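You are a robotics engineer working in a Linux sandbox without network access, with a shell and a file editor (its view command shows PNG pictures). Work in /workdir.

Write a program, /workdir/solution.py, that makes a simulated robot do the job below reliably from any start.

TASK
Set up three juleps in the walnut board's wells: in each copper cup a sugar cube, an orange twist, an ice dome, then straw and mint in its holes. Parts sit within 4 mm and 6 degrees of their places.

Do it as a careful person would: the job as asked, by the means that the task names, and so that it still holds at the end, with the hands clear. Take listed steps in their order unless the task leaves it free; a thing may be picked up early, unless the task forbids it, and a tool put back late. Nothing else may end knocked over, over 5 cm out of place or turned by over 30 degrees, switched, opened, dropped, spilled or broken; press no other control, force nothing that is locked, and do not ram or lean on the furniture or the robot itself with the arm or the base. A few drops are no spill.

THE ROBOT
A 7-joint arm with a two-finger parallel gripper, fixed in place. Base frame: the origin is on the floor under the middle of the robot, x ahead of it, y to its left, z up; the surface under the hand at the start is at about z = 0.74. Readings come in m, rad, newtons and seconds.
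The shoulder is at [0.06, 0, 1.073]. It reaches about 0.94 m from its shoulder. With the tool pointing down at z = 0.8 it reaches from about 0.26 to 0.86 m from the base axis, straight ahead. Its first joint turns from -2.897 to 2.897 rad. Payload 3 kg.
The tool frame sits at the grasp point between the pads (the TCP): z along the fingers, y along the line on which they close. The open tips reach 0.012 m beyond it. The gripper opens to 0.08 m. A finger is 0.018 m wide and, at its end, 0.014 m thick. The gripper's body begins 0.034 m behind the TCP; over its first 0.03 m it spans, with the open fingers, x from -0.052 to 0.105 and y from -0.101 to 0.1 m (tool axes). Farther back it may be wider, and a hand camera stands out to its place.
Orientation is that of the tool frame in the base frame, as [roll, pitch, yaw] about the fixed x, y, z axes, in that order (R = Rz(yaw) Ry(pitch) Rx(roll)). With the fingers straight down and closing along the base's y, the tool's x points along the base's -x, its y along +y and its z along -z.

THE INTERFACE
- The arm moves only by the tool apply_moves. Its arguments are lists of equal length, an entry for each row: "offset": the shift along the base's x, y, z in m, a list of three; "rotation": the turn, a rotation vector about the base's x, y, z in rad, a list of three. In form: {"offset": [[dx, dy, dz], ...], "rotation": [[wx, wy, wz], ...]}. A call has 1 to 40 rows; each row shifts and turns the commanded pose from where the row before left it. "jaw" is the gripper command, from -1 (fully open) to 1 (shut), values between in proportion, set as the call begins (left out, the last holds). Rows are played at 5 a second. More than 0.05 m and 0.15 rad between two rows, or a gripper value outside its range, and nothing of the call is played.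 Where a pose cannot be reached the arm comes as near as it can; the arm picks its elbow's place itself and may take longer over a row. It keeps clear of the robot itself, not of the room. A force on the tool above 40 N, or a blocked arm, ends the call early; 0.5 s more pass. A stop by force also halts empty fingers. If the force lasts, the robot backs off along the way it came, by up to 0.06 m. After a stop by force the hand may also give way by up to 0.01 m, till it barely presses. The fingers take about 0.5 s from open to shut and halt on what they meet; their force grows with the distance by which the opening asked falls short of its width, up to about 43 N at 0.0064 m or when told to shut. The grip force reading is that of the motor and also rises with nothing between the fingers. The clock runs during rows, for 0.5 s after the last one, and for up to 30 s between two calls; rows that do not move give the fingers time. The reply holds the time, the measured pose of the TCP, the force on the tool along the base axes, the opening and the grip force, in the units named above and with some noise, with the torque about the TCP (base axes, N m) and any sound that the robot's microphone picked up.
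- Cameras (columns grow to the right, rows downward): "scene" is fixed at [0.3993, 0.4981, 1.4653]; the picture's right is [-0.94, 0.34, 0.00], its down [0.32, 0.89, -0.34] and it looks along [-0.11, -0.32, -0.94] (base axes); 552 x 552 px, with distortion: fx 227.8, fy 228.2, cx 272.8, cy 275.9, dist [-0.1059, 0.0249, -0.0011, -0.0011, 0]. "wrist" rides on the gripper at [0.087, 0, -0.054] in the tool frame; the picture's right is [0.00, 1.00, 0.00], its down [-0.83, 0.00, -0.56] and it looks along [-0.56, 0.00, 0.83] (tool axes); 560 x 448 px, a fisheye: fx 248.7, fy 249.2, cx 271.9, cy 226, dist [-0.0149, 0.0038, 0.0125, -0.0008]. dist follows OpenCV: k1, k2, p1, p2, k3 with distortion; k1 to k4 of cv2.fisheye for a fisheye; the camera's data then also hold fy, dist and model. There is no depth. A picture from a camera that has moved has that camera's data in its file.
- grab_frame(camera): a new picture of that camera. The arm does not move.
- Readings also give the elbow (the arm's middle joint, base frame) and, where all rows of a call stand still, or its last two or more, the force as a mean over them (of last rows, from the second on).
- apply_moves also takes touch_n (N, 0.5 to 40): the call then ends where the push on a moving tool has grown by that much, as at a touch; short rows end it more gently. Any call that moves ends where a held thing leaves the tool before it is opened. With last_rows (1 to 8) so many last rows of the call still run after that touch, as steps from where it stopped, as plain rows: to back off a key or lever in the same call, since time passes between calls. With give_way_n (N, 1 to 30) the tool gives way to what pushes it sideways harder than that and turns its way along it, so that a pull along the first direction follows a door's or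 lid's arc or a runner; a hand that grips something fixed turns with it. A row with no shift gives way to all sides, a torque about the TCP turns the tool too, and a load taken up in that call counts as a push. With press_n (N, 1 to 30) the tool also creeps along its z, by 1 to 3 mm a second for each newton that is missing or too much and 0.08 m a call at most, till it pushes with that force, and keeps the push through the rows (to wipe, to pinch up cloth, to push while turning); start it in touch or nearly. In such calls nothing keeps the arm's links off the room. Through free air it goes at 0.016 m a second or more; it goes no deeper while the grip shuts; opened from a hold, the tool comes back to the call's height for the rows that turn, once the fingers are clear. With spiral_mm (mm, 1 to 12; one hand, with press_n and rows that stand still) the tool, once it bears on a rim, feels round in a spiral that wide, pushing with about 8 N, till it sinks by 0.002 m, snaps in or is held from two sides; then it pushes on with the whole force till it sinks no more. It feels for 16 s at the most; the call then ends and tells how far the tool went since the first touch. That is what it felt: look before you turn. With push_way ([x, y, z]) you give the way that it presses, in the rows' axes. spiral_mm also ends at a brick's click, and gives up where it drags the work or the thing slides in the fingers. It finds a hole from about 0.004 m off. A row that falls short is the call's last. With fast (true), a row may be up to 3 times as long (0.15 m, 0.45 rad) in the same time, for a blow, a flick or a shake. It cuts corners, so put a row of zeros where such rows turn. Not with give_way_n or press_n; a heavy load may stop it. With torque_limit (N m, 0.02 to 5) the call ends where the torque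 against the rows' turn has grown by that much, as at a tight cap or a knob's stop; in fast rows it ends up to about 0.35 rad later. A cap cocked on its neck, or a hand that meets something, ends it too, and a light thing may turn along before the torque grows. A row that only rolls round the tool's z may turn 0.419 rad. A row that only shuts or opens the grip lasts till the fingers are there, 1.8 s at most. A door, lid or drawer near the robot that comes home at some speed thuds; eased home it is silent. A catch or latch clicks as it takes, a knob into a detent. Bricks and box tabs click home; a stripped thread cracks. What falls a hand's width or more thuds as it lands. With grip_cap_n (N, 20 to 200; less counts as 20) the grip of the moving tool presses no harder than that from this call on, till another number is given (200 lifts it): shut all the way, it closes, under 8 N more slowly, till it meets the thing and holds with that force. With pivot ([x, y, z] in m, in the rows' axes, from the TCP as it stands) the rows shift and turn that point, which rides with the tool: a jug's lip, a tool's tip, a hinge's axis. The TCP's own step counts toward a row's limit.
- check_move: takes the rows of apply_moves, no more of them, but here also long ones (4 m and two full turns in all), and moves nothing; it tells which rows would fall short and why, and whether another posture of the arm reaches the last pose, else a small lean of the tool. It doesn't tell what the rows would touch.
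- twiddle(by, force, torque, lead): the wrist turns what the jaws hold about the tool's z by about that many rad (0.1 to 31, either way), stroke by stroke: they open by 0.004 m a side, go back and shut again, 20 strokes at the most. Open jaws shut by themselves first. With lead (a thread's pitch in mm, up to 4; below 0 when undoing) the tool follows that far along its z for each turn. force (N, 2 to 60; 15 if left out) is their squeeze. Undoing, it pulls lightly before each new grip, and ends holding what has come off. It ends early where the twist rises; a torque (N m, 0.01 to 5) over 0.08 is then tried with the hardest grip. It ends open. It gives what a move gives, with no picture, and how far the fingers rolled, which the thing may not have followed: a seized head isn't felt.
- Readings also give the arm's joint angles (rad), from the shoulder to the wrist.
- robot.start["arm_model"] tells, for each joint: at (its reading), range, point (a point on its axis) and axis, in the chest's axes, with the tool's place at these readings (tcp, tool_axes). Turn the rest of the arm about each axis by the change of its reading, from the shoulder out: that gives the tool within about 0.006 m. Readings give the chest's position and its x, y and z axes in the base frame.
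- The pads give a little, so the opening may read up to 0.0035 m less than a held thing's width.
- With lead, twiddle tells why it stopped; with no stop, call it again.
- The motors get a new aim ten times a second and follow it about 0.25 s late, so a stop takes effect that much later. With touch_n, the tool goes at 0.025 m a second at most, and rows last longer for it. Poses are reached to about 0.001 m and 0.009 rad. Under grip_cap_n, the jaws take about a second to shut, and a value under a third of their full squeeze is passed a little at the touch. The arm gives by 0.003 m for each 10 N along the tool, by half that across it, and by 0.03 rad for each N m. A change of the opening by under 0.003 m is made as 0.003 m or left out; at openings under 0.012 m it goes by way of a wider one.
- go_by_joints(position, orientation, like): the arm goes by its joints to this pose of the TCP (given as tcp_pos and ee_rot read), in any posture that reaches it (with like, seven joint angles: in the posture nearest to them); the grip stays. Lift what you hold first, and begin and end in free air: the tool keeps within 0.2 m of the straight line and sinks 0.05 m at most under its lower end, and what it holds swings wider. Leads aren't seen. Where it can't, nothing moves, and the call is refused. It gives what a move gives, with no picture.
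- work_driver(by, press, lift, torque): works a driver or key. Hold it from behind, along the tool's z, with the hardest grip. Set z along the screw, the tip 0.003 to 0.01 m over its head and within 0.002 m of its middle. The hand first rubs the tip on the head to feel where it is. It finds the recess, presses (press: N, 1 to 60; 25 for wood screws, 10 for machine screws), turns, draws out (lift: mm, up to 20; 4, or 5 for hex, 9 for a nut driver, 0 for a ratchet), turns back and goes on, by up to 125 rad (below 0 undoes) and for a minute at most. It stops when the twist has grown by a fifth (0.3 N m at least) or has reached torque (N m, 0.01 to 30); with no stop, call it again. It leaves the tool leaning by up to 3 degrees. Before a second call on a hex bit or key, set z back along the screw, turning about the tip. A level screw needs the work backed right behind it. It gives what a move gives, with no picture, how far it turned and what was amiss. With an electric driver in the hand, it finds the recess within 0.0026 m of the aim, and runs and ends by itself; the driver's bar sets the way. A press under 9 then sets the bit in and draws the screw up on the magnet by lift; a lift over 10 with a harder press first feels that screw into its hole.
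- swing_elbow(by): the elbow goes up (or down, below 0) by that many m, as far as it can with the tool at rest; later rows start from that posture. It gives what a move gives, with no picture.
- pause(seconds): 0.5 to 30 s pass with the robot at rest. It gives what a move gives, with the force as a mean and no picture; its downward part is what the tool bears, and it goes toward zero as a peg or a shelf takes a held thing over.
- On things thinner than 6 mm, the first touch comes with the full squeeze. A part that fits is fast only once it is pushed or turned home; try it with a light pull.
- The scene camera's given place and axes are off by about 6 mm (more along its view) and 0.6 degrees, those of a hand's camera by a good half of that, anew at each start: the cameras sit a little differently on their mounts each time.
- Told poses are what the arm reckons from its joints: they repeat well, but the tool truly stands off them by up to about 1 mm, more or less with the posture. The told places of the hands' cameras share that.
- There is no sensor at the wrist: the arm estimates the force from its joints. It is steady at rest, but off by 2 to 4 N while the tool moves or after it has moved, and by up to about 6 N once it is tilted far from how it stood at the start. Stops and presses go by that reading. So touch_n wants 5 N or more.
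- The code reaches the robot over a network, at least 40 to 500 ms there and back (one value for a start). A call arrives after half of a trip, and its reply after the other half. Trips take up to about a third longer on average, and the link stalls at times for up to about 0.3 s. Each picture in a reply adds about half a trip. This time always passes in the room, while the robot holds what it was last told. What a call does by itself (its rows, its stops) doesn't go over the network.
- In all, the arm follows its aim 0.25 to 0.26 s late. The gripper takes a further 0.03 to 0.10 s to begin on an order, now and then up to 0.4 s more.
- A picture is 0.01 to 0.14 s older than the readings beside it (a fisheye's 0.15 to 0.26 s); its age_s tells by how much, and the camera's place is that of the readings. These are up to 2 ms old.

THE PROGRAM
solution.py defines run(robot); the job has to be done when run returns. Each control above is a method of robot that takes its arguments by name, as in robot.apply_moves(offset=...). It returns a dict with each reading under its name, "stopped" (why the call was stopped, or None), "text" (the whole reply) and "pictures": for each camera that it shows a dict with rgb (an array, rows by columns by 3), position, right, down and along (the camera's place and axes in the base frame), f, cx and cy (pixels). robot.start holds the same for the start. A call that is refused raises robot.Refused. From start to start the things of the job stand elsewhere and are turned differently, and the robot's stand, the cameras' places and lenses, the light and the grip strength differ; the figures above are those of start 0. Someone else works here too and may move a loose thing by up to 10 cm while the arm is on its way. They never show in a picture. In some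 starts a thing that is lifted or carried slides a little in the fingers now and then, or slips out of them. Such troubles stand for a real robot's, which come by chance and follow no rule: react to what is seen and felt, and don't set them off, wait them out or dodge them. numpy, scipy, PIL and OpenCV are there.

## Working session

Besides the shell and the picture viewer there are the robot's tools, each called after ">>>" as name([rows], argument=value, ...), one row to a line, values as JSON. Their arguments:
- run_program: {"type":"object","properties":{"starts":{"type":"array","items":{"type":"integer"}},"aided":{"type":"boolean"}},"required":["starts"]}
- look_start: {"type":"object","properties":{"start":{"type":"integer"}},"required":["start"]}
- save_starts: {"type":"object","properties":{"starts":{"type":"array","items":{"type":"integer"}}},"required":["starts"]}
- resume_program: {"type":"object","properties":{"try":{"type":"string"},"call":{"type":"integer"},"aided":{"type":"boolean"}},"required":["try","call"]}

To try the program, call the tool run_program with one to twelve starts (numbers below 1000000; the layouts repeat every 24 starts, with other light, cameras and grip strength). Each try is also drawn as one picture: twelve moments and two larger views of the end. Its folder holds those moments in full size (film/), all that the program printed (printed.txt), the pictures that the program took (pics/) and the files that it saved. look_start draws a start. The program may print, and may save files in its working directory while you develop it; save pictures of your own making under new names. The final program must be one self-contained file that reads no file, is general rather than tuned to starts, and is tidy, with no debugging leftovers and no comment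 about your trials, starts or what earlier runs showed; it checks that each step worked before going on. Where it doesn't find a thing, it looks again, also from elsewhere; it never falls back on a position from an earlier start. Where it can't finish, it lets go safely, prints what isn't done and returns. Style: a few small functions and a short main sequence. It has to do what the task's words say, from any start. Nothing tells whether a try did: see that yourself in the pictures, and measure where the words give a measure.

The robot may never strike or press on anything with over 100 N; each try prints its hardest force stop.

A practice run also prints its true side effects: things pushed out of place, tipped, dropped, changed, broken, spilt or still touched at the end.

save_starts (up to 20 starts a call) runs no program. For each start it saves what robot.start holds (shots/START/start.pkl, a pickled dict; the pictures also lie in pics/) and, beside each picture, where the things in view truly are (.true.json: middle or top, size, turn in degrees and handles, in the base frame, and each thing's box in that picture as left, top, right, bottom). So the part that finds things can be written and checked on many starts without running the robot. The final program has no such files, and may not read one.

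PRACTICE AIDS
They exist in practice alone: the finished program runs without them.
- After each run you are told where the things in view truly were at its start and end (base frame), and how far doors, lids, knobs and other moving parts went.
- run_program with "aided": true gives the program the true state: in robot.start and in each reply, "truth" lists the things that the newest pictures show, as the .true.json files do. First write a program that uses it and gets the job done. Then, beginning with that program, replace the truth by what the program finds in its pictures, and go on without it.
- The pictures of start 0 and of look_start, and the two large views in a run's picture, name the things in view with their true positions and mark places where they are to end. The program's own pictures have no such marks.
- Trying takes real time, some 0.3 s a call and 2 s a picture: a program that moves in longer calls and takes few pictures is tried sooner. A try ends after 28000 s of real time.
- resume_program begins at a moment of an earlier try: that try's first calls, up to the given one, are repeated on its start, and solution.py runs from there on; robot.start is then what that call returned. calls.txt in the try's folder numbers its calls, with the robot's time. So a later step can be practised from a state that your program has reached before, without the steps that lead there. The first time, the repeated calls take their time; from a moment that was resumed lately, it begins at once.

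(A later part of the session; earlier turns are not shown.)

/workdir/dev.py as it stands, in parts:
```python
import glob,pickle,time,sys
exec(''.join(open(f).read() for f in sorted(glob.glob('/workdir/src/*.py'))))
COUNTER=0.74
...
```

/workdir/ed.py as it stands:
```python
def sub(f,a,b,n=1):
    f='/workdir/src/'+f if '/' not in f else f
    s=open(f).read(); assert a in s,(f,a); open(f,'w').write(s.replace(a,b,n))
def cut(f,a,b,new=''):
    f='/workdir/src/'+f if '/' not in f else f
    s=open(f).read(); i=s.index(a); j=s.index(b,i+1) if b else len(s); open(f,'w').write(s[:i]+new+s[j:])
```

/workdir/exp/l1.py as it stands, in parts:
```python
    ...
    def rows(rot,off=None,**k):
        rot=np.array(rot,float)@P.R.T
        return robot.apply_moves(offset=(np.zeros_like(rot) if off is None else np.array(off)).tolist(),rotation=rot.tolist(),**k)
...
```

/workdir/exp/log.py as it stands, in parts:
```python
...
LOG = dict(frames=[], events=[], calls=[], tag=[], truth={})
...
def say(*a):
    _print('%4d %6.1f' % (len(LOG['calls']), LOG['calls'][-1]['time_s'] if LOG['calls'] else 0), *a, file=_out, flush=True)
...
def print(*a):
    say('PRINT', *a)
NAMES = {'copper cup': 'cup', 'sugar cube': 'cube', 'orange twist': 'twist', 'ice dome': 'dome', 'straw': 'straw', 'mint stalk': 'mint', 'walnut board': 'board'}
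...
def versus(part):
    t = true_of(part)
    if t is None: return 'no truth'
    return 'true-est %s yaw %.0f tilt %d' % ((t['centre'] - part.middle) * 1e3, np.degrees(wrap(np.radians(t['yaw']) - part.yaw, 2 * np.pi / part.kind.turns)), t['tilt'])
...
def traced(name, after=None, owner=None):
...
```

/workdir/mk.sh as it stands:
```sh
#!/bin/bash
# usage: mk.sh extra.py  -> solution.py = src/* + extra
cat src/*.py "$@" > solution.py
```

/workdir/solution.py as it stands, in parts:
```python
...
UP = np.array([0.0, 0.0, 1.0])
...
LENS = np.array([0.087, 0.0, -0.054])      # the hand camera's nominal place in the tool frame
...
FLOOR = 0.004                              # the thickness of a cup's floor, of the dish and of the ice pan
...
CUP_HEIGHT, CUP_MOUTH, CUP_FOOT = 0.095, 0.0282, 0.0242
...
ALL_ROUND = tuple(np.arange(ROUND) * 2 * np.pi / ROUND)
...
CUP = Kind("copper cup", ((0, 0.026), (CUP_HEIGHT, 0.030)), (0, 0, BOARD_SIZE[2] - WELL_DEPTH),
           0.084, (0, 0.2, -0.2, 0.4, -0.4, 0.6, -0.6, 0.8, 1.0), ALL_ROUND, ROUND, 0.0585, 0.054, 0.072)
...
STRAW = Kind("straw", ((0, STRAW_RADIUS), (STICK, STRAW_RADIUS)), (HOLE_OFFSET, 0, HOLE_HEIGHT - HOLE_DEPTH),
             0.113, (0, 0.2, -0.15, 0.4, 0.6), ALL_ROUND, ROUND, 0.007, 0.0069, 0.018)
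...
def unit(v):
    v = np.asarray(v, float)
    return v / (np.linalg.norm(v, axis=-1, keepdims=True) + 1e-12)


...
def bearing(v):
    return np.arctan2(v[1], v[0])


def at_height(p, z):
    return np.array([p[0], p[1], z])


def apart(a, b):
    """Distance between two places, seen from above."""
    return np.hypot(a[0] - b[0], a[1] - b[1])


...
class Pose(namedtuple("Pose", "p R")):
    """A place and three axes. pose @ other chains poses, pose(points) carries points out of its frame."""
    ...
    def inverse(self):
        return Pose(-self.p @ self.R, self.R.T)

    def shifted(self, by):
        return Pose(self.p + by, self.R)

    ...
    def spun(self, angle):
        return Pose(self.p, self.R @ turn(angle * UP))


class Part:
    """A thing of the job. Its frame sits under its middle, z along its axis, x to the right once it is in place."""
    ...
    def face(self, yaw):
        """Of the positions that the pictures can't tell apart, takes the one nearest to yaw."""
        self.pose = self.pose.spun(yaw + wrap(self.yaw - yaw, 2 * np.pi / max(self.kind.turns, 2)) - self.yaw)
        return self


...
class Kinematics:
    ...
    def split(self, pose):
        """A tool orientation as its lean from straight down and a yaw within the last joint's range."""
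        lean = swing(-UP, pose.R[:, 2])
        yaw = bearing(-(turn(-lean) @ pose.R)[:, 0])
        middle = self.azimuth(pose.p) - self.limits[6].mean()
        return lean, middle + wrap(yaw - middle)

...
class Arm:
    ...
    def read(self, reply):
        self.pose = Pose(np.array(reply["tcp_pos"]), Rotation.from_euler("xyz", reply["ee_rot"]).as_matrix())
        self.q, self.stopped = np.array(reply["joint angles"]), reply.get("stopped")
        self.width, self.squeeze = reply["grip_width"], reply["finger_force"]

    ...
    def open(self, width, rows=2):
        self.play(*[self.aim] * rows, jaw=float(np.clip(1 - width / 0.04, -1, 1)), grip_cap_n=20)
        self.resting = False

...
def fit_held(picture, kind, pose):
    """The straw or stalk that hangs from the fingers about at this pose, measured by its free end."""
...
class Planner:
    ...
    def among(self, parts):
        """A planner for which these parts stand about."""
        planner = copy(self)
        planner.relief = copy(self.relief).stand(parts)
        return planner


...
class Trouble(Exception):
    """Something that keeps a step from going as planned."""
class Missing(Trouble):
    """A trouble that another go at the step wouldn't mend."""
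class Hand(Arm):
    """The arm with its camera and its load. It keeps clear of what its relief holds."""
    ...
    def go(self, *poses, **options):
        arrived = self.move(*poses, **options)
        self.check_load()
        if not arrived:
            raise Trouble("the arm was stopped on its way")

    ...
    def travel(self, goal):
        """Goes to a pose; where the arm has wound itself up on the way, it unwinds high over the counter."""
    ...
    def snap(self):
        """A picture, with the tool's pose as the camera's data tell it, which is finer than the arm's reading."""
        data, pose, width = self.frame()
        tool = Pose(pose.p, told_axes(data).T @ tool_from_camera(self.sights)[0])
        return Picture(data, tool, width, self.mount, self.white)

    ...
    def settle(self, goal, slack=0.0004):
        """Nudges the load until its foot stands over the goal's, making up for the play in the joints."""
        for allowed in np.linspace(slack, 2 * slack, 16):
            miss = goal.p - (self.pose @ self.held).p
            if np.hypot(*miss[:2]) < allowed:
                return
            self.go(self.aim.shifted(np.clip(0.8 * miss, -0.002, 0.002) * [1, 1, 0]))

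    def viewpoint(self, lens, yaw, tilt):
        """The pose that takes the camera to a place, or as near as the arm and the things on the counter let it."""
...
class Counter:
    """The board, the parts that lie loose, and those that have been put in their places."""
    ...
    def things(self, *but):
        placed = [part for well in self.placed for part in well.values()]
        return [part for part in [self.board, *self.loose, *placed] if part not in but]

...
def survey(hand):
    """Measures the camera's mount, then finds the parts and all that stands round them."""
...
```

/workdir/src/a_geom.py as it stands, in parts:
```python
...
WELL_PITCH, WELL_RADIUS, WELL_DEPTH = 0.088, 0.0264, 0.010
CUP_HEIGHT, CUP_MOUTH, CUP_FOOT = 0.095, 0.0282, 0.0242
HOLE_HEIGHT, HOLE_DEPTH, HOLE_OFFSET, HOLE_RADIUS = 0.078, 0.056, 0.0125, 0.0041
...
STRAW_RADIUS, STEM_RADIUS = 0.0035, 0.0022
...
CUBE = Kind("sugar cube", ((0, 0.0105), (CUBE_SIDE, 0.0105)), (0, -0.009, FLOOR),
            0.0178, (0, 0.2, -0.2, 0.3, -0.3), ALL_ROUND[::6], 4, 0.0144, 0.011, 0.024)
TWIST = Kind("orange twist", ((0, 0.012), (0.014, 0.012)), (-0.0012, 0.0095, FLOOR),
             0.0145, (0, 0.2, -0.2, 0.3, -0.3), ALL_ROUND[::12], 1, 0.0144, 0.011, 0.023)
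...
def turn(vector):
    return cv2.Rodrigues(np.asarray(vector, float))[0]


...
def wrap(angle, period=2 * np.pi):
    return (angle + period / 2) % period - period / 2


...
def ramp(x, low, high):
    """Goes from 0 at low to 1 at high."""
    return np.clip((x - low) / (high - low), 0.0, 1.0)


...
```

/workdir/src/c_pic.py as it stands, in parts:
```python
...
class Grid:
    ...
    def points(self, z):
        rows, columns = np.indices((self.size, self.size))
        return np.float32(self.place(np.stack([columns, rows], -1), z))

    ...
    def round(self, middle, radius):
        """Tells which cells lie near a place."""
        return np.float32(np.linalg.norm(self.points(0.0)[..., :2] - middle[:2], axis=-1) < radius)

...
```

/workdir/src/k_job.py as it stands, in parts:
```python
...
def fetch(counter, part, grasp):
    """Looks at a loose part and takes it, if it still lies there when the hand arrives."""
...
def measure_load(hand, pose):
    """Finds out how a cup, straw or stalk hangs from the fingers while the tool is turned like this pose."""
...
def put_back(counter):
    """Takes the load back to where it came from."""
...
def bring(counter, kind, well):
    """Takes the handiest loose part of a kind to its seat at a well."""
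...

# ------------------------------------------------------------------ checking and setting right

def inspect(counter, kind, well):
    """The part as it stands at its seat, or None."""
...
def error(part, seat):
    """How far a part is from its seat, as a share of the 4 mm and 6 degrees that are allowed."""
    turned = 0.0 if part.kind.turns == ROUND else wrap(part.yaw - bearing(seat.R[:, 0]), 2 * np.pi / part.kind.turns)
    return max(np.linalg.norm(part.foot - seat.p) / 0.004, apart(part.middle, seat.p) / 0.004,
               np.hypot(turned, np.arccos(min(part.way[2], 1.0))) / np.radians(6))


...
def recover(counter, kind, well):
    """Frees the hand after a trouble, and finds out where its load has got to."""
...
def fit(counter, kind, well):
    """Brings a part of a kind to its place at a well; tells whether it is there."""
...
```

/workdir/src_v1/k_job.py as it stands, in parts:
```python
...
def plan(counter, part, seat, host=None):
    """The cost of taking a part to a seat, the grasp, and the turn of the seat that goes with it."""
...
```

```bash
cd /workdir && cat > src/h_push.py <<'E'


# ------------------------------------------------------------------ planning nudges

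# Places on a cup's floor are complex numbers here. A footprint holds a part's corners, counter-clockwise,
# and how far from its middle its weight rests.
FOOTPRINTS = {CUBE.name: (0.0075 * np.array([1 + 1j, -1 + 1j, -1 - 1j, 1 - 1j]), 0.008),
              TWIST.name: (0.001 * np.array([12 + 7j, -12 + 7j, -8 - 7j, 8 - 7j]), 0.006)}


def outside(corners, points):
    """How far points lie outside a convex outline."""
    outward = np.exp(1j * np.angle(np.roll(corners, -1) - corners) - 0.5j * np.pi)
    return ((points[..., None] - corners) / outward).real.max(-1)


def strokes(kind):
    """Pushes with a straw's tip that won't skid, in a part's frame: their start and end, and the part's shift and turn."""
    (corners, spread), rows = FOOTPRINTS[kind.name], []
    for (a, b), share, slant in product(zip(corners, np.roll(corners, -1)), (0.15, 0.3, 0.5, 0.7, 0.85), (0, 0.35, -0.35)):
        inward, contact = 1j * (b - a) / abs(b - a), a + share * (b - a)
        way, tip, shift, spin = inward * np.exp(1j * slant), contact - STRAW_RADIUS * inward, 0.0, 0.0
        for length in range(1, 9):
            arm = contact * np.exp(1j * spin)
            rate = (arm.conjugate() * way).imag / (spread ** 2 + abs(arm) ** 2)
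            drift = way - 1j * rate * arm
            if abs(np.angle(drift / inward) - spin) > 0.5:
                break
            shift, spin = shift + 0.001 * drift, spin + 0.001 * rate
            if length in (1, 2, 3, 5, 8):
                rows.append((tip - 0.0017 * way, tip + 0.001 * length * way, shift, spin))
    return np.array(rows).T


def best_stroke(kind, place, yaw, goal, goal_yaw, others):
    """The first of the few pushes that best take a part to its goal, past the cup's wall and the outlines of others:
    what they gain, and where it starts and ends."""
    def miss(place, yaw):
        return np.hypot(np.abs(place - goal) / 0.004, wrap(yaw - goal_yaw, 2 * np.pi / kind.turns) / np.radians(6))

    def room(points):
        return np.min([CUP_INSIDE - np.abs(points)] + [outside(other, points) for other in others], axis=0)

    starts, ends, shifts, spins = strokes(kind)
    corners = FOOTPRINTS[kind.name][0]
    outline = np.r_[corners, (corners + np.roll(corners, 1)) / 2]
    places, yaws, spent, first, best = np.array([place]), np.array([yaw]), np.zeros(1), None, (0.0, None, None)
    for _ in range(6):
        turned = np.exp(1j * yaws)[:, None]
        squeeze = STRAW_RADIUS + 0.001 - np.minimum(room(places[:, None] + turned * starts),
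                                                    room(places[:, None] + turned * ends) + 0.0007)
        old, new = np.nonzero(squeeze < 0.0012)
        places, yaws = places[old] + turned[old, 0] * shifts[new], yaws[old] + spins[new].real
        jam = -room(places[:, None] + np.exp(1j * yaws)[:, None] * outline).min(1)
        spent = (spent[old] + 0.6 + 60 * np.abs(ends - starts)[new] + 2 * ramp(squeeze[old, new], 0.0, 0.0012) ** 2
                 + np.maximum(jam / 0.0008, 0.0) ** 2)
        first = new if first is None else first[old]
        gain = 5 * (miss(place, yaw) - np.maximum(miss(places, yaws), 0.25)) - spent
        if len(gain) and gain.max() > best[0]:
            best = (gain.max(), *(place + np.exp(1j * yaw) * spots[first[gain.argmax()]] for spots in (starts, ends)))
        order = np.argsort(spent + 0.7 * miss(places, yaws))
        cells = np.round(places / 0.0012) + 100 * np.round(yaws / 0.05)
        kept = order[np.sort(np.unique(cells[order], return_index=True)[1])[:700]]
        places, yaws, spent, first = places[kept], yaws[kept], spent[kept], first[kept]
    return best
E
python3 - <<'E'
import sys; sys.path.insert(0,'/workdir')
from ed import *
sub('a_geom.py',"CUP_HEIGHT, CUP_MOUTH, CUP_FOOT = 0.095, 0.0282, 0.0242","CUP_HEIGHT, CUP_MOUTH, CUP_FOOT, CUP_INSIDE = 0.095, 0.0282, 0.0242, 0.0235")
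E
cat > t85.py <<'E'
from dev import *
rng=np.random.default_rng(0)
def sim(kind,z,a,s,e,c,mu=0.6):
    corners=FOOTPRINTS[kind.name][0]; n=int(abs(e-s)/0.0001)+1
    for t in s+(e-s)*np.arange(n+1)/n:
        p=(t-z)*np.exp(-1j*a); ed=np.roll(corners,-1)-corners
        u=np.clip(((p-corners)/ed).real,0,1); q=corners+u*ed; k=np.abs(p-q).argmin(); d=abs(p-q[k])
        if d<STRAW_RADIUS:
            nrm=(q[k]-p)/d; v=(e-s)/abs(e-s)*np.exp(-1j*a); arm=q[k]
            rate=(arm.conjugate()*v).imag/(c*c+abs(arm)**2); f=v-1j*rate*arm
            f=nrm*np.exp(1j*np.clip(np.angle(f/nrm),-np.arctan(mu),np.arctan(mu))); w=(arm.conjugate()*f).imag/c/c
            k2=(STRAW_RADIUS-d)/max(((f+1j*w*arm)/nrm).real,0.2); z+=k2*f*np.exp(1j*a); a+=k2*w
        cs=z+np.exp(1j*a)*corners; m=np.abs(cs).argmax()
        if abs(cs[m])>CUP_INSIDE: z-=(abs(cs[m])-CUP_INSIDE)*cs[m]/abs(cs[m])
    return z,a
nz=lambda s:s*(rng.normal()+1j*rng.normal())
print(strokes(CUBE).shape,strokes(TWIST).shape)
for kind,goal,others in ((CUBE,-0.009j,[]),(TWIST,0.0095j,[FOOTPRINTS[CUBE.name][0]-0.009j])):
  for c in (0.006,0.0106):
    out=[];t0=time.time();np_=0
    for k in range(14):
        while True:
            z,a=(nz(0.009),rng.uniform(-.8,.8)) if kind is CUBE else (goal+nz(0.003),rng.uniform(-.3,.3))
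            cs=z+np.exp(1j*a)*FOOTPRINTS[kind.name][0]
            if np.abs(cs).max()<CUP_INSIDE and all(outside(o,cs).min()>0 and outside(cs,o).min()>0 for o in others): break
        for n in range(25):
            zs,as_=z+nz(0.0003),a+rng.normal()*0.015
            if max(abs(zs-goal)/0.004,abs(wrap(as_,2*np.pi/kind.turns))/np.radians(6))<0.6: break
            g,s,e=best_stroke(kind,zs,as_,goal,0,others); np_+=1
            if s is None: break
            b=nz(0.0004); z,a=sim(kind,z,a,s+b+nz(0.0003),e+b+nz(0.0004),c)
        out.append('%d(%.1f %.0f)'%(n,abs(z-goal)*1e3,np.degrees(wrap(a,2*np.pi/kind.turns))))
    print(kind.name,c,' '.join(out),'%.2fs'%((time.time()-t0)/np_))
E
python3 t85.py
```

```text
(4, 300) (4, 234)
sugar cube 0.006 4(1.4 -1) 14(1.3 3) 3(1.5 -2) 3(0.7 -1) 7(0.3 0) 6(0.2 2) 6(0.5 -2) 1(2.2 1) 3(1.4 1) 4(0.7 -3) 2(21.6 4) 4(0.8 2) 3(1.1 3) 9(1.4 -3) 0.25s
sugar cube 0.0106 5(0.3 -2) 3(0.5 -2) 3(1.6 -0) 3(1.3 2) 4(1.0 -3) 7(1.7 2) 2(0.8 -3) 2(0.7 -0) 3(0.1 2) 3(1.0 -0) 6(2.4 1) 5(1.7 -2) 2(0.8 -3) 4(1.0 1) 0.26s
orange twist 0.006 2(1.8 1) 1(0.6 2) 0(1.5 -2) 3(3.1 1) 1(2.2 1) 2(1.0 -1) 1(3.1 1) 2(2.0 1) 2(2.0 1) 4(0.5 -3) 2(0.5 -1) 0(1.9 -2) 1(2.3 -1) 0(1.0 -1) 0.40s
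orange twist 0.0106 5(2.3 0) 3(1.2 2) 2(0.9 0) 2(1.9 -1) 1(1.4 -3) 1(1.6 -2) 3(2.4 1) 1(2.1 4) 2(1.3 -1) 1(2.6 -4) 0(1.9 -2) 1(1.3 1) 1(2.2 2) 1(3.5 3) 0.40s
```

```bash
cd /workdir && python3 - <<'E'
import sys; sys.path.insert(0,'/workdir')
from ed import *
sub('k_job.py','''# ------------------------------------------------------------------ checking and setting right
''','''# ------------------------------------------------------------------ nudging what lies in a cup

def peering_pose(hand, cup, pose):
    """A pose, turned like this one, that has the camera look down into a cup while the straw in hand hangs beside it."""
    return hand.viewpoint(cup.pose(0.158 * UP), hand.joints.split(pose)[1], 0.3)


def take_poker(counter, cup):
    """Takes a straw; gives the tool's pose that holds its tip just over the middle of a cup's floor."""
    hand, seat = counter.hand, Pose(cup.pose((FLOOR + 0.0028) * UP), np.eye(3))
    plans = [(*counter.plan(part, seat), part) for part in counter.loose if part.kind is STRAW]
    _, grasp, _, straw = min(plans, key=lambda option: option[0], default=(np.inf, None, 0.0, None))
    if not grasp:
        raise Missing("there is no straw at hand to nudge with")
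    fetch(counter, straw, grasp)
    poses = [seat.spun(yaw) @ grasp for yaw in ALL_ROUND[::2]]
    views = [peering_pose(hand, cup, pose)(LENS) - cup.foot for pose in poses]
    options = [(pose, 30 * view[2] + 150 * np.hypot(*view[:2]) - 4) for pose, view in zip(poses, views)]
    pose = counter.planner.among(counter.things(straw)).best(options, STRAW.width)[1]
    if not pose:
        raise Trouble("there is no room to reach into a cup")
    return pose @ grasp.inverse()


def next_stroke(counter, well, pictures):
    """The push that the contents of a cup need most, as two places seen from its middle; None if they need none."""
    cup, plans = counter.placed[well][CUP], []
    parts = [fit_in_cup(kind, pictures, cup, counter.place(kind, well)) for kind in (CUBE, TWIST) if kind in counter.placed[well]]

    def flat(p):
        return complex(*(p - cup.foot)[:2])

    for part in parts:
        place = counter.place(part.kind, well)
        part.face(counter.board.yaw)
    for part in parts:
        place = counter.place(part.kind, well)
        others = [flat(other.foot) + np.exp(1j * other.yaw) * FOOTPRINTS[other.kind.name][0] for other in parts if other is not part]
        if error(part, place) > 0.6:
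            plans.append(best_stroke(part.kind, flat(part.foot), part.yaw, flat(place.p), bearing(place.R[:, 0]), others))
    gain, *spots = max(plans, key=lambda plan: plan[0], default=(0.0,))
    return [np.array([spot.real, spot.imag, 0.0]) for spot in spots] if gain else None


def poke(hand, middle, start, end):
    """Lowers the straw's tip into a cup at start, pushes it to end and takes it out again."""
    def tip_at(spot, height=0.0):
        return middle.shifted(spot + height * UP) @ hand.held.inverse()

    hand.travel(tip_at(0.7 * start, CUP_HEIGHT + 0.012))
    hand.go(tip_at(start, 0.03), tip_at(start, 0.016))
    hand.settle(middle.shifted(start))
    hand.go(hand.aim.shifted(-0.016 * UP), stride=0.006)
    way = end - at_height((hand.pose @ hand.held).p - middle.p, 0.0)
    pushed = hand.aim.shifted(way)
    hand.go(pushed, stride=0.0015)
    back = pushed.shifted(-0.002 * unit(way))
    hand.go(back, back.shifted(0.02 * UP), tip_at(0.5 * end, CUP_HEIGHT + 0.012))


def nudge(counter, well):
    """Pushes the cube and twist in a cup to their places with the tip of a straw."""
    hand, cup = counter.hand, counter.placed[well][CUP]
    middle = take_poker(counter, cup)
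    measure_load(hand, middle @ hand.held.inverse())
    for _ in range(30):
        hand.travel(peering_pose(hand, cup, middle @ hand.held.inverse()))
        stroke = next_stroke(counter, well, [hand.snap()])
        if not stroke:
            break
        poke(hand, middle, *stroke)
    put_back(counter)


# ------------------------------------------------------------------ checking and setting right
''')
E
cat > exp/p1.py <<'E'

rng = np.random.default_rng(5)
GOAL = {}
_place = Counter.place
def place(self, kind, well):
    p = _place(self, kind, well)
    if kind.name in GOAL: d, a = GOAL[kind.name]; p = Pose(p(d), p.R @ turn(a * UP))
    return p
Counter.place = place
def truths(counter, well):
    cup = counter.placed[well][CUP]; out = {}
    for t in LOG['T']:
        for k in (CUBE, TWIST):
            if NAMES[k.name] in t['name'] and apart(t['centre'], cup.foot) < 0.03: out[k.name] = t
    return out
_fic = fit_in_cup
def fit_in_cup(kind, pictures, cup, seat):
    r = _fic(kind, pictures, cup, seat)
    t = [t for t in LOG['T'] if NAMES[kind.name] in t['name'] and apart(t['centre'], cup.foot) < 0.03]
    r.face(bearing(seat.R[:, 0]))
    say('   see', kind.name, 'q %.2f' % r.quality, versus(r), 'err', (r.foot - seat.p)[:2] @ seat.R[:2, :2] * 1e3, '%.0f' % np.degrees(wrap(r.yaw - bearing(seat.R[:, 0]))), 'lens', (pictures[0].place - cup.foot) * 1e3)
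    LOG['events'].append(('see', len(LOG['frames']), kind.name, tuple(cup.pose), tuple(r.pose), t and t[0]))
    if t and (apart(t[0]['centre'], r.foot) > 0.003 or abs(wrap(np.radians(t[0]['yaw']) - r.yaw, 2 * np.pi / kind.turns)) > 0.1) and (kind is CUBE or t[0]['tilt'] < 80):
        r = Part(kind, at_height(t[0]['centre'], r.foot[2]), np.radians(t[0]['yaw']))
    return r
def _poke(r, hand, middle, s, e):
    C = [c for c in LOG['calls'] if c['tag'].endswith('poke')][-3:]
    tips = [(Pose(np.array(c['tcp_pos']), Rotation.from_euler('xyz', c['ee_rot']).as_matrix()) @ hand.held).p - middle.p for c in C]
    say('   poke', s[:2] * 1e3, e[:2] * 1e3, 'miss', (tips[0] - s) * 1e3, (tips[1] - e) * 1e3)
    LOG['events'].append(('poke', len(LOG['frames']), s, e, tips, middle.p))
traced('poke', _poke)
Hand.level = lambda *a: None
def session(counter, well, kind, n):
    hand, cup = counter.hand, counter.placed[well][CUP]
    middle = take_poker(counter, cup)
    measure_load(hand, middle @ hand.held.inverse())
    k = 0
    for i in range(n + 12):
        hand.travel(peering_pose(hand, cup, middle @ hand.held.inverse()))
        pic = hand.snap(); fit_held(pic, STRAW, pic.tool @ hand.held)
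        stroke = next_stroke(counter, well, [pic]); k += 1
        while (not stroke or k > 10) and (i < n or GOAL):
            say('DONE after', k - 1); k = 0; GOAL.clear()
            if i < n: GOAL[kind.name] = ((rng.uniform([-0.01, 0, 0], [0.01, 0.02, 0]), rng.uniform(-0.6, 0.6)) if kind is CUBE else (rng.uniform([-0.004, -0.001, 0], [0.004, 0.002, 0]), rng.uniform(-0.25, 0.25)))
            stroke = next_stroke(counter, well, [pic])
        if not stroke: break
        poke(hand, middle, *stroke)
    GOAL.clear()
    put_back(counter)
def _run(robot):
    hand = Hand(robot); counter = survey(hand)
    fit(counter, CUP, 1)
    for kind in (CUBE, TWIST):
        LOG['step'] = (kind.name, 1)
        for _ in range(4):
            try:
                if kind not in counter.placed[1]: bring(counter, kind, 1)
            except Trouble as t: print(t); recover(counter, kind, 1)
        inspect(counter, kind, 1)
        for _ in range(2):
            try: session(counter, 1, kind, 22); break
            except Trouble as t: print(t); recover(counter, kind, 1)
E
./mk.sh exp/log.py exp/p1.py; python3 -c "
import ast;ast.parse(open('solution.py').read())"
```

```text
(no output)
```

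>>> run_program(starts=[110,137,143,104], aided=true)

```text
start 110: the program ran to its end; ended at 2585 s after 1628 calls; force stops 0; side effects: none; picture: runs/048_start110/film.png
truly, at the start (base frame, m): walnut serving board middle [0.34, 0.497, 0.751], turned -44.0 degrees; copper julep cup middle [0.211, 0.687, 0.787], turned 23.0 degrees; white sugar cube middle [0.519, 0.393, 0.751], turned -41.0 degrees; orange twist middle [0.554, 0.362, 0.751], turned -47.0 degrees; crushed ice dome middle [0.394, 0.709, 0.784], turned -45.0 degrees; black paper straw middle [0.651, 0.561, 0.808], turned -46.0 degrees; mint stalk middle [0.338, 0.322, 0.749], turned 71.0 degrees; copper julep cup middle [0.29, 0.739, 0.787], turned 148.0 degrees; white sugar cube middle [0.55, 0.428, 0.751], turned -34.0 degrees; orange twist middle [0.585, 0.397, 0.751], turned -41.0 degrees; crushed ice dome middle [0.456, 0.647, 0.784], turned -45.0 degrees; black paper straw middle [0.685, 0.525, 0.808], turned -46.0 degrees; mint stalk middle [0.468, 0.243, 0.749], turned -22.0 degrees; copper julep cup middle [0.353, 0.827, 0.787], turned 87.0 degrees; white sugar cube middle [0.582, 0.463, 0.751], turned -27.0 degrees; orange twist middle [0.616, 0.432, 0.751], turned -35.0 degrees
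truly, at the end (base frame, m): walnut serving board middle [0.34, 0.497, 0.751], turned -44.0 degrees; copper julep cup middle [0.211, 0.687, 0.787], turned 23.0 degrees; white sugar cube middle [0.337, 0.488, 0.763], turned -27.0 degrees; orange twist middle [0.554, 0.362, 0.751], turned -47.0 degrees; crushed ice dome middle [0.394, 0.709, 0.784], turned -45.0 degrees; black paper straw middle [0.644, 0.626, 0.743], turned -149.0 degrees; mint stalk middle [0.338, 0.322, 0.749], turned 71.0 degrees; copper julep cup middle [0.341, 0.497, 0.799], turned 104.0 degrees; white sugar cube middle [0.55, 0.428, 0.751], turned -34.0 degrees; crushed ice dome middle [0.456, 0.647, 0.784], turned -45.0 degrees; black paper straw middle [0.639, 0.538, 0.785], turned -107.0 degrees; mint stalk middle [0.468, 0.243, 0.749], turned -22.0 degrees; copper julep cup middle [0.353, 0.827, 0.787], turned 87.0 degrees; white sugar cube middle [0.581, 0.463, 0.751], turned -27.0 degrees; orange twist middle [0.616, 0.432, 0.751], turned -35.0 degrees; crushed ice dome middle [0.518, 0.585, 0.784], turned -45.0 degrees

start 137: the program ran to its end; ended at 2748 s after 1635 calls; force stops 0; side effects: none; picture: runs/048_start137/film.png
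truly, at the start (base frame, m): walnut serving board middle [0.56, 0.12, 0.751], turned -90.0 degrees; copper julep cup middle [0.612, 0.329, 0.787], turned -146.0 degrees; white sugar cube middle [0.484, -0.079, 0.751], turned -96.0 degrees; orange twist middle [0.479, -0.124, 0.751], turned -102.0 degrees; crushed ice dome middle [0.68, 0.223, 0.784], turned -90.0 degrees; black paper straw middle [0.776, -0.057, 0.808], turned -85.0 degrees; mint stalk middle [0.436, 0.128, 0.749], turned -136.0 degrees; copper julep cup middle [0.779, 0.131, 0.787], turned -84.0 degrees; white sugar cube middle [0.53, -0.084, 0.751], turned -89.0 degrees; orange twist middle [0.525, -0.129, 0.751], turned -96.0 degrees; crushed ice dome middle [0.68, 0.135, 0.784], turned -90.0 degrees; black paper straw middle [0.78, -0.107, 0.808], turned -85.0 degrees; mint stalk middle [0.788, 0.234, 0.749], turned 28.0 degrees; copper julep cup middle [0.717, 0.347, 0.787], turned 100.0 degrees; white sugar cube middle [0.577, -0.089, 0.751], turned -82.0 degrees; orange twist middle [0.572, -0.135, 0.751], turned -90.0 degrees
truly, at the end (base frame, m): walnut serving board middle [0.56, 0.12, 0.751], turned -90.0 degrees; copper julep cup middle [0.612, 0.329, 0.787], turned -146.0 degrees; crushed ice dome middle [0.68, 0.223, 0.784], turned -90.0 degrees; black paper straw middle [0.827, 0.37, 0.743], turned -55.0 degrees; mint stalk middle [0.436, 0.128, 0.749], turned -136.0 degrees; copper julep cup middle [0.561, 0.121, 0.799], turned -173.0 degrees; crushed ice dome middle [0.68, 0.135, 0.784], turned -90.0 degrees; black paper straw middle [0.78, -0.107, 0.808], turned -102.0 degrees; mint stalk middle [0.788, 0.234, 0.749], turned 28.0 degrees; copper julep cup middle [0.717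, 0.347, 0.787], turned 100.0 degrees; crushed ice dome middle [0.68, 0.047, 0.784], turned -90.0 degrees; black paper straw middle [0.749, -0.195, 0.783], turned -22.0 degrees; mint stalk middle [0.659, -0.163, 0.749], turned 76.0 degrees; straw and mint holder middle [0.756, -0.109, 0.761], turned -85.0 degrees; leaflet middle [0.927, 0.112, 0.873], turned -90.0 degrees; leaflet middle [0.924, -0.38, 0.873], turned -90.0 degrees

start 143: the program ran to its end; ended at 2176 s after 1422 calls; force stops 0; side effects: none; picture: runs/048_start143/film.png
truly, at the start (base frame, m): walnut serving board middle [0.429, 0.045, 0.751], turned -178.0 degrees; copper julep cup middle [0.457, 0.179, 0.787], turned -110.0 degrees; white sugar cube middle [0.557, -0.11, 0.751], turned -97.0 degrees; orange twist middle [0.551, -0.155, 0.751], turned -103.0 degrees; crushed ice dome middle [0.681, 0.176, 0.784], turned -93.0 degrees; black paper straw middle [0.765, -0.116, 0.808], turned -89.0 degrees; mint stalk middle [0.786, 0.133, 0.749], turned -153.0 degrees; copper julep cup middle [0.567, 0.297, 0.787], turned -145.0 degrees; white sugar cube middle [0.604, -0.116, 0.751], turned -90.0 degrees; orange twist middle [0.598, -0.161, 0.751], turned -97.0 degrees; crushed ice dome middle [0.677, 0.088, 0.784], turned -93.0 degrees; black paper straw middle [0.765, -0.166, 0.808], turned -89.0 degrees; mint stalk middle [0.503, -0.1, 0.758], turned -103.0 degrees; copper julep cup middle [0.742, 0.298, 0.787], turned -98.0 degrees; white sugar cube middle [0.65, -0.121, 0.751], turned -83.0 degrees; orange twist middle [0.644, -0.167, 0.751], turned -91.0 degrees
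truly, at the end (base frame, m): walnut serving board middle [0.429, 0.045, 0.751], turned -178.0 degrees; copper julep cup middle [0.457, 0.179, 0.787], turned -110.0 degrees; white sugar cube middle [0.557, -0.11, 0.751], turned -97.0 degrees; crushed ice dome middle [0.681, 0.176, 0.784], turned -93.0 degrees; black paper straw middle [0.765, -0.116, 0.809], turned -100.0 degrees; mint stalk middle [0.786, 0.133, 0.749], turned -153.0 degrees; copper julep cup middle [0.567, 0.297, 0.787], turned -145.0 degrees; orange twist middle [0.598, -0.161, 0.751], turned -97.0 degrees; crushed ice dome middle [0.677, 0.088, 0.784], turned -93.0 degrees; black paper straw middle [0.766, -0.166, 0.808], turned -89.0 degrees; mint stalk middle [0.389, -0.213, 0.749], turned 149.0 degrees; copper julep cup middle [0.429, 0.045, 0.799], turned 83.0 degrees; white sugar cube middle [0.65, -0.121, 0.751], turned -83.0 degrees; orange twist middle [0.644, -0.167, 0.751], turned -91.0 degrees; crushed ice dome middle [0.674, 0.0, 0.784], turned -93.0 degrees; black paper straw middle [0.767, -0.217, 0.808], turned -99.0 degrees

start 104: the program ran to its end; ended at 2455 s after 1555 calls; force stops 0; side effects: none; picture: runs/048_start104/film.png
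truly, at the start (base frame, m): walnut serving board middle [0.427, 0.016, 0.751], turned 169.0 degrees; copper julep cup middle [0.416, 0.203, 0.787], turned 150.0 degrees; white sugar cube middle [0.568, -0.122, 0.751], turned -92.0 degrees; orange twist middle [0.566, -0.168, 0.751], turned -98.0 degrees; crushed ice dome middle [0.669, 0.18, 0.784], turned -87.0 degrees; black paper straw middle [0.769, -0.107, 0.808], turned -80.0 degrees; mint stalk middle [0.431, -0.156, 0.749], turned -161.0 degrees; copper julep cup middle [0.524, 0.185, 0.787], turned -70.0 degrees; white sugar cube middle [0.615, -0.123, 0.751], turned -85.0 degrees; orange twist middle [0.613, -0.169, 0.751], turned -92.0 degrees; crushed ice dome middle [0.673, 0.092, 0.784], turned -87.0 degrees; black paper straw middle [0.778, -0.156, 0.808], turned -80.0 degrees; mint stalk middle [0.767, 0.191, 0.749], turned 113.0 degrees; copper julep cup middle [0.743, 0.339, 0.787], turned 39.0 degrees; white sugar cube middle [0.662, -0.125, 0.751], turned -78.0 degrees; orange twist middle [0.66, -0.171, 0.751], turned -86.0 degrees
truly, at the end (base frame, m): walnut serving board middle [0.427, 0.016, 0.751], turned 169.0 degrees; copper julep cup middle [0.416, 0.203, 0.787], turned 150.0 degrees; orange twist middle [0.566, -0.168, 0.751], turned -98.0 degrees; crushed ice dome middle [0.669, 0.18, 0.784], turned -87.0 degrees; black paper straw middle [0.768, -0.108, 0.808], turned -84.0 degrees; mint stalk middle [0.431, -0.156, 0.749], turned -161.0 degrees; copper julep cup middle [0.426, 0.016, 0.799], turned -83.0 degrees; white sugar cube middle [0.615, -0.123, 0.751], turned -85.0 degrees; crushed ice dome middle [0.673, 0.092, 0.784], turned -87.0 degrees; black paper straw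 middle [0.778, -0.157, 0.808], turned -84.0 degrees; mint stalk middle [0.767, 0.191, 0.749], turned 113.0 degrees; copper julep cup middle [0.743, 0.339, 0.787], turned 39.0 degrees; white sugar cube middle [0.662, -0.125, 0.751], turned -78.0 degrees; orange twist middle [0.66, -0.171, 0.751], turned -86.0 degrees; crushed ice dome middle [0.677, 0.004, 0.784], turned -87.0 degrees; black paper straw middle [0.786, -0.205, 0.809], turned -99.0 degrees
```

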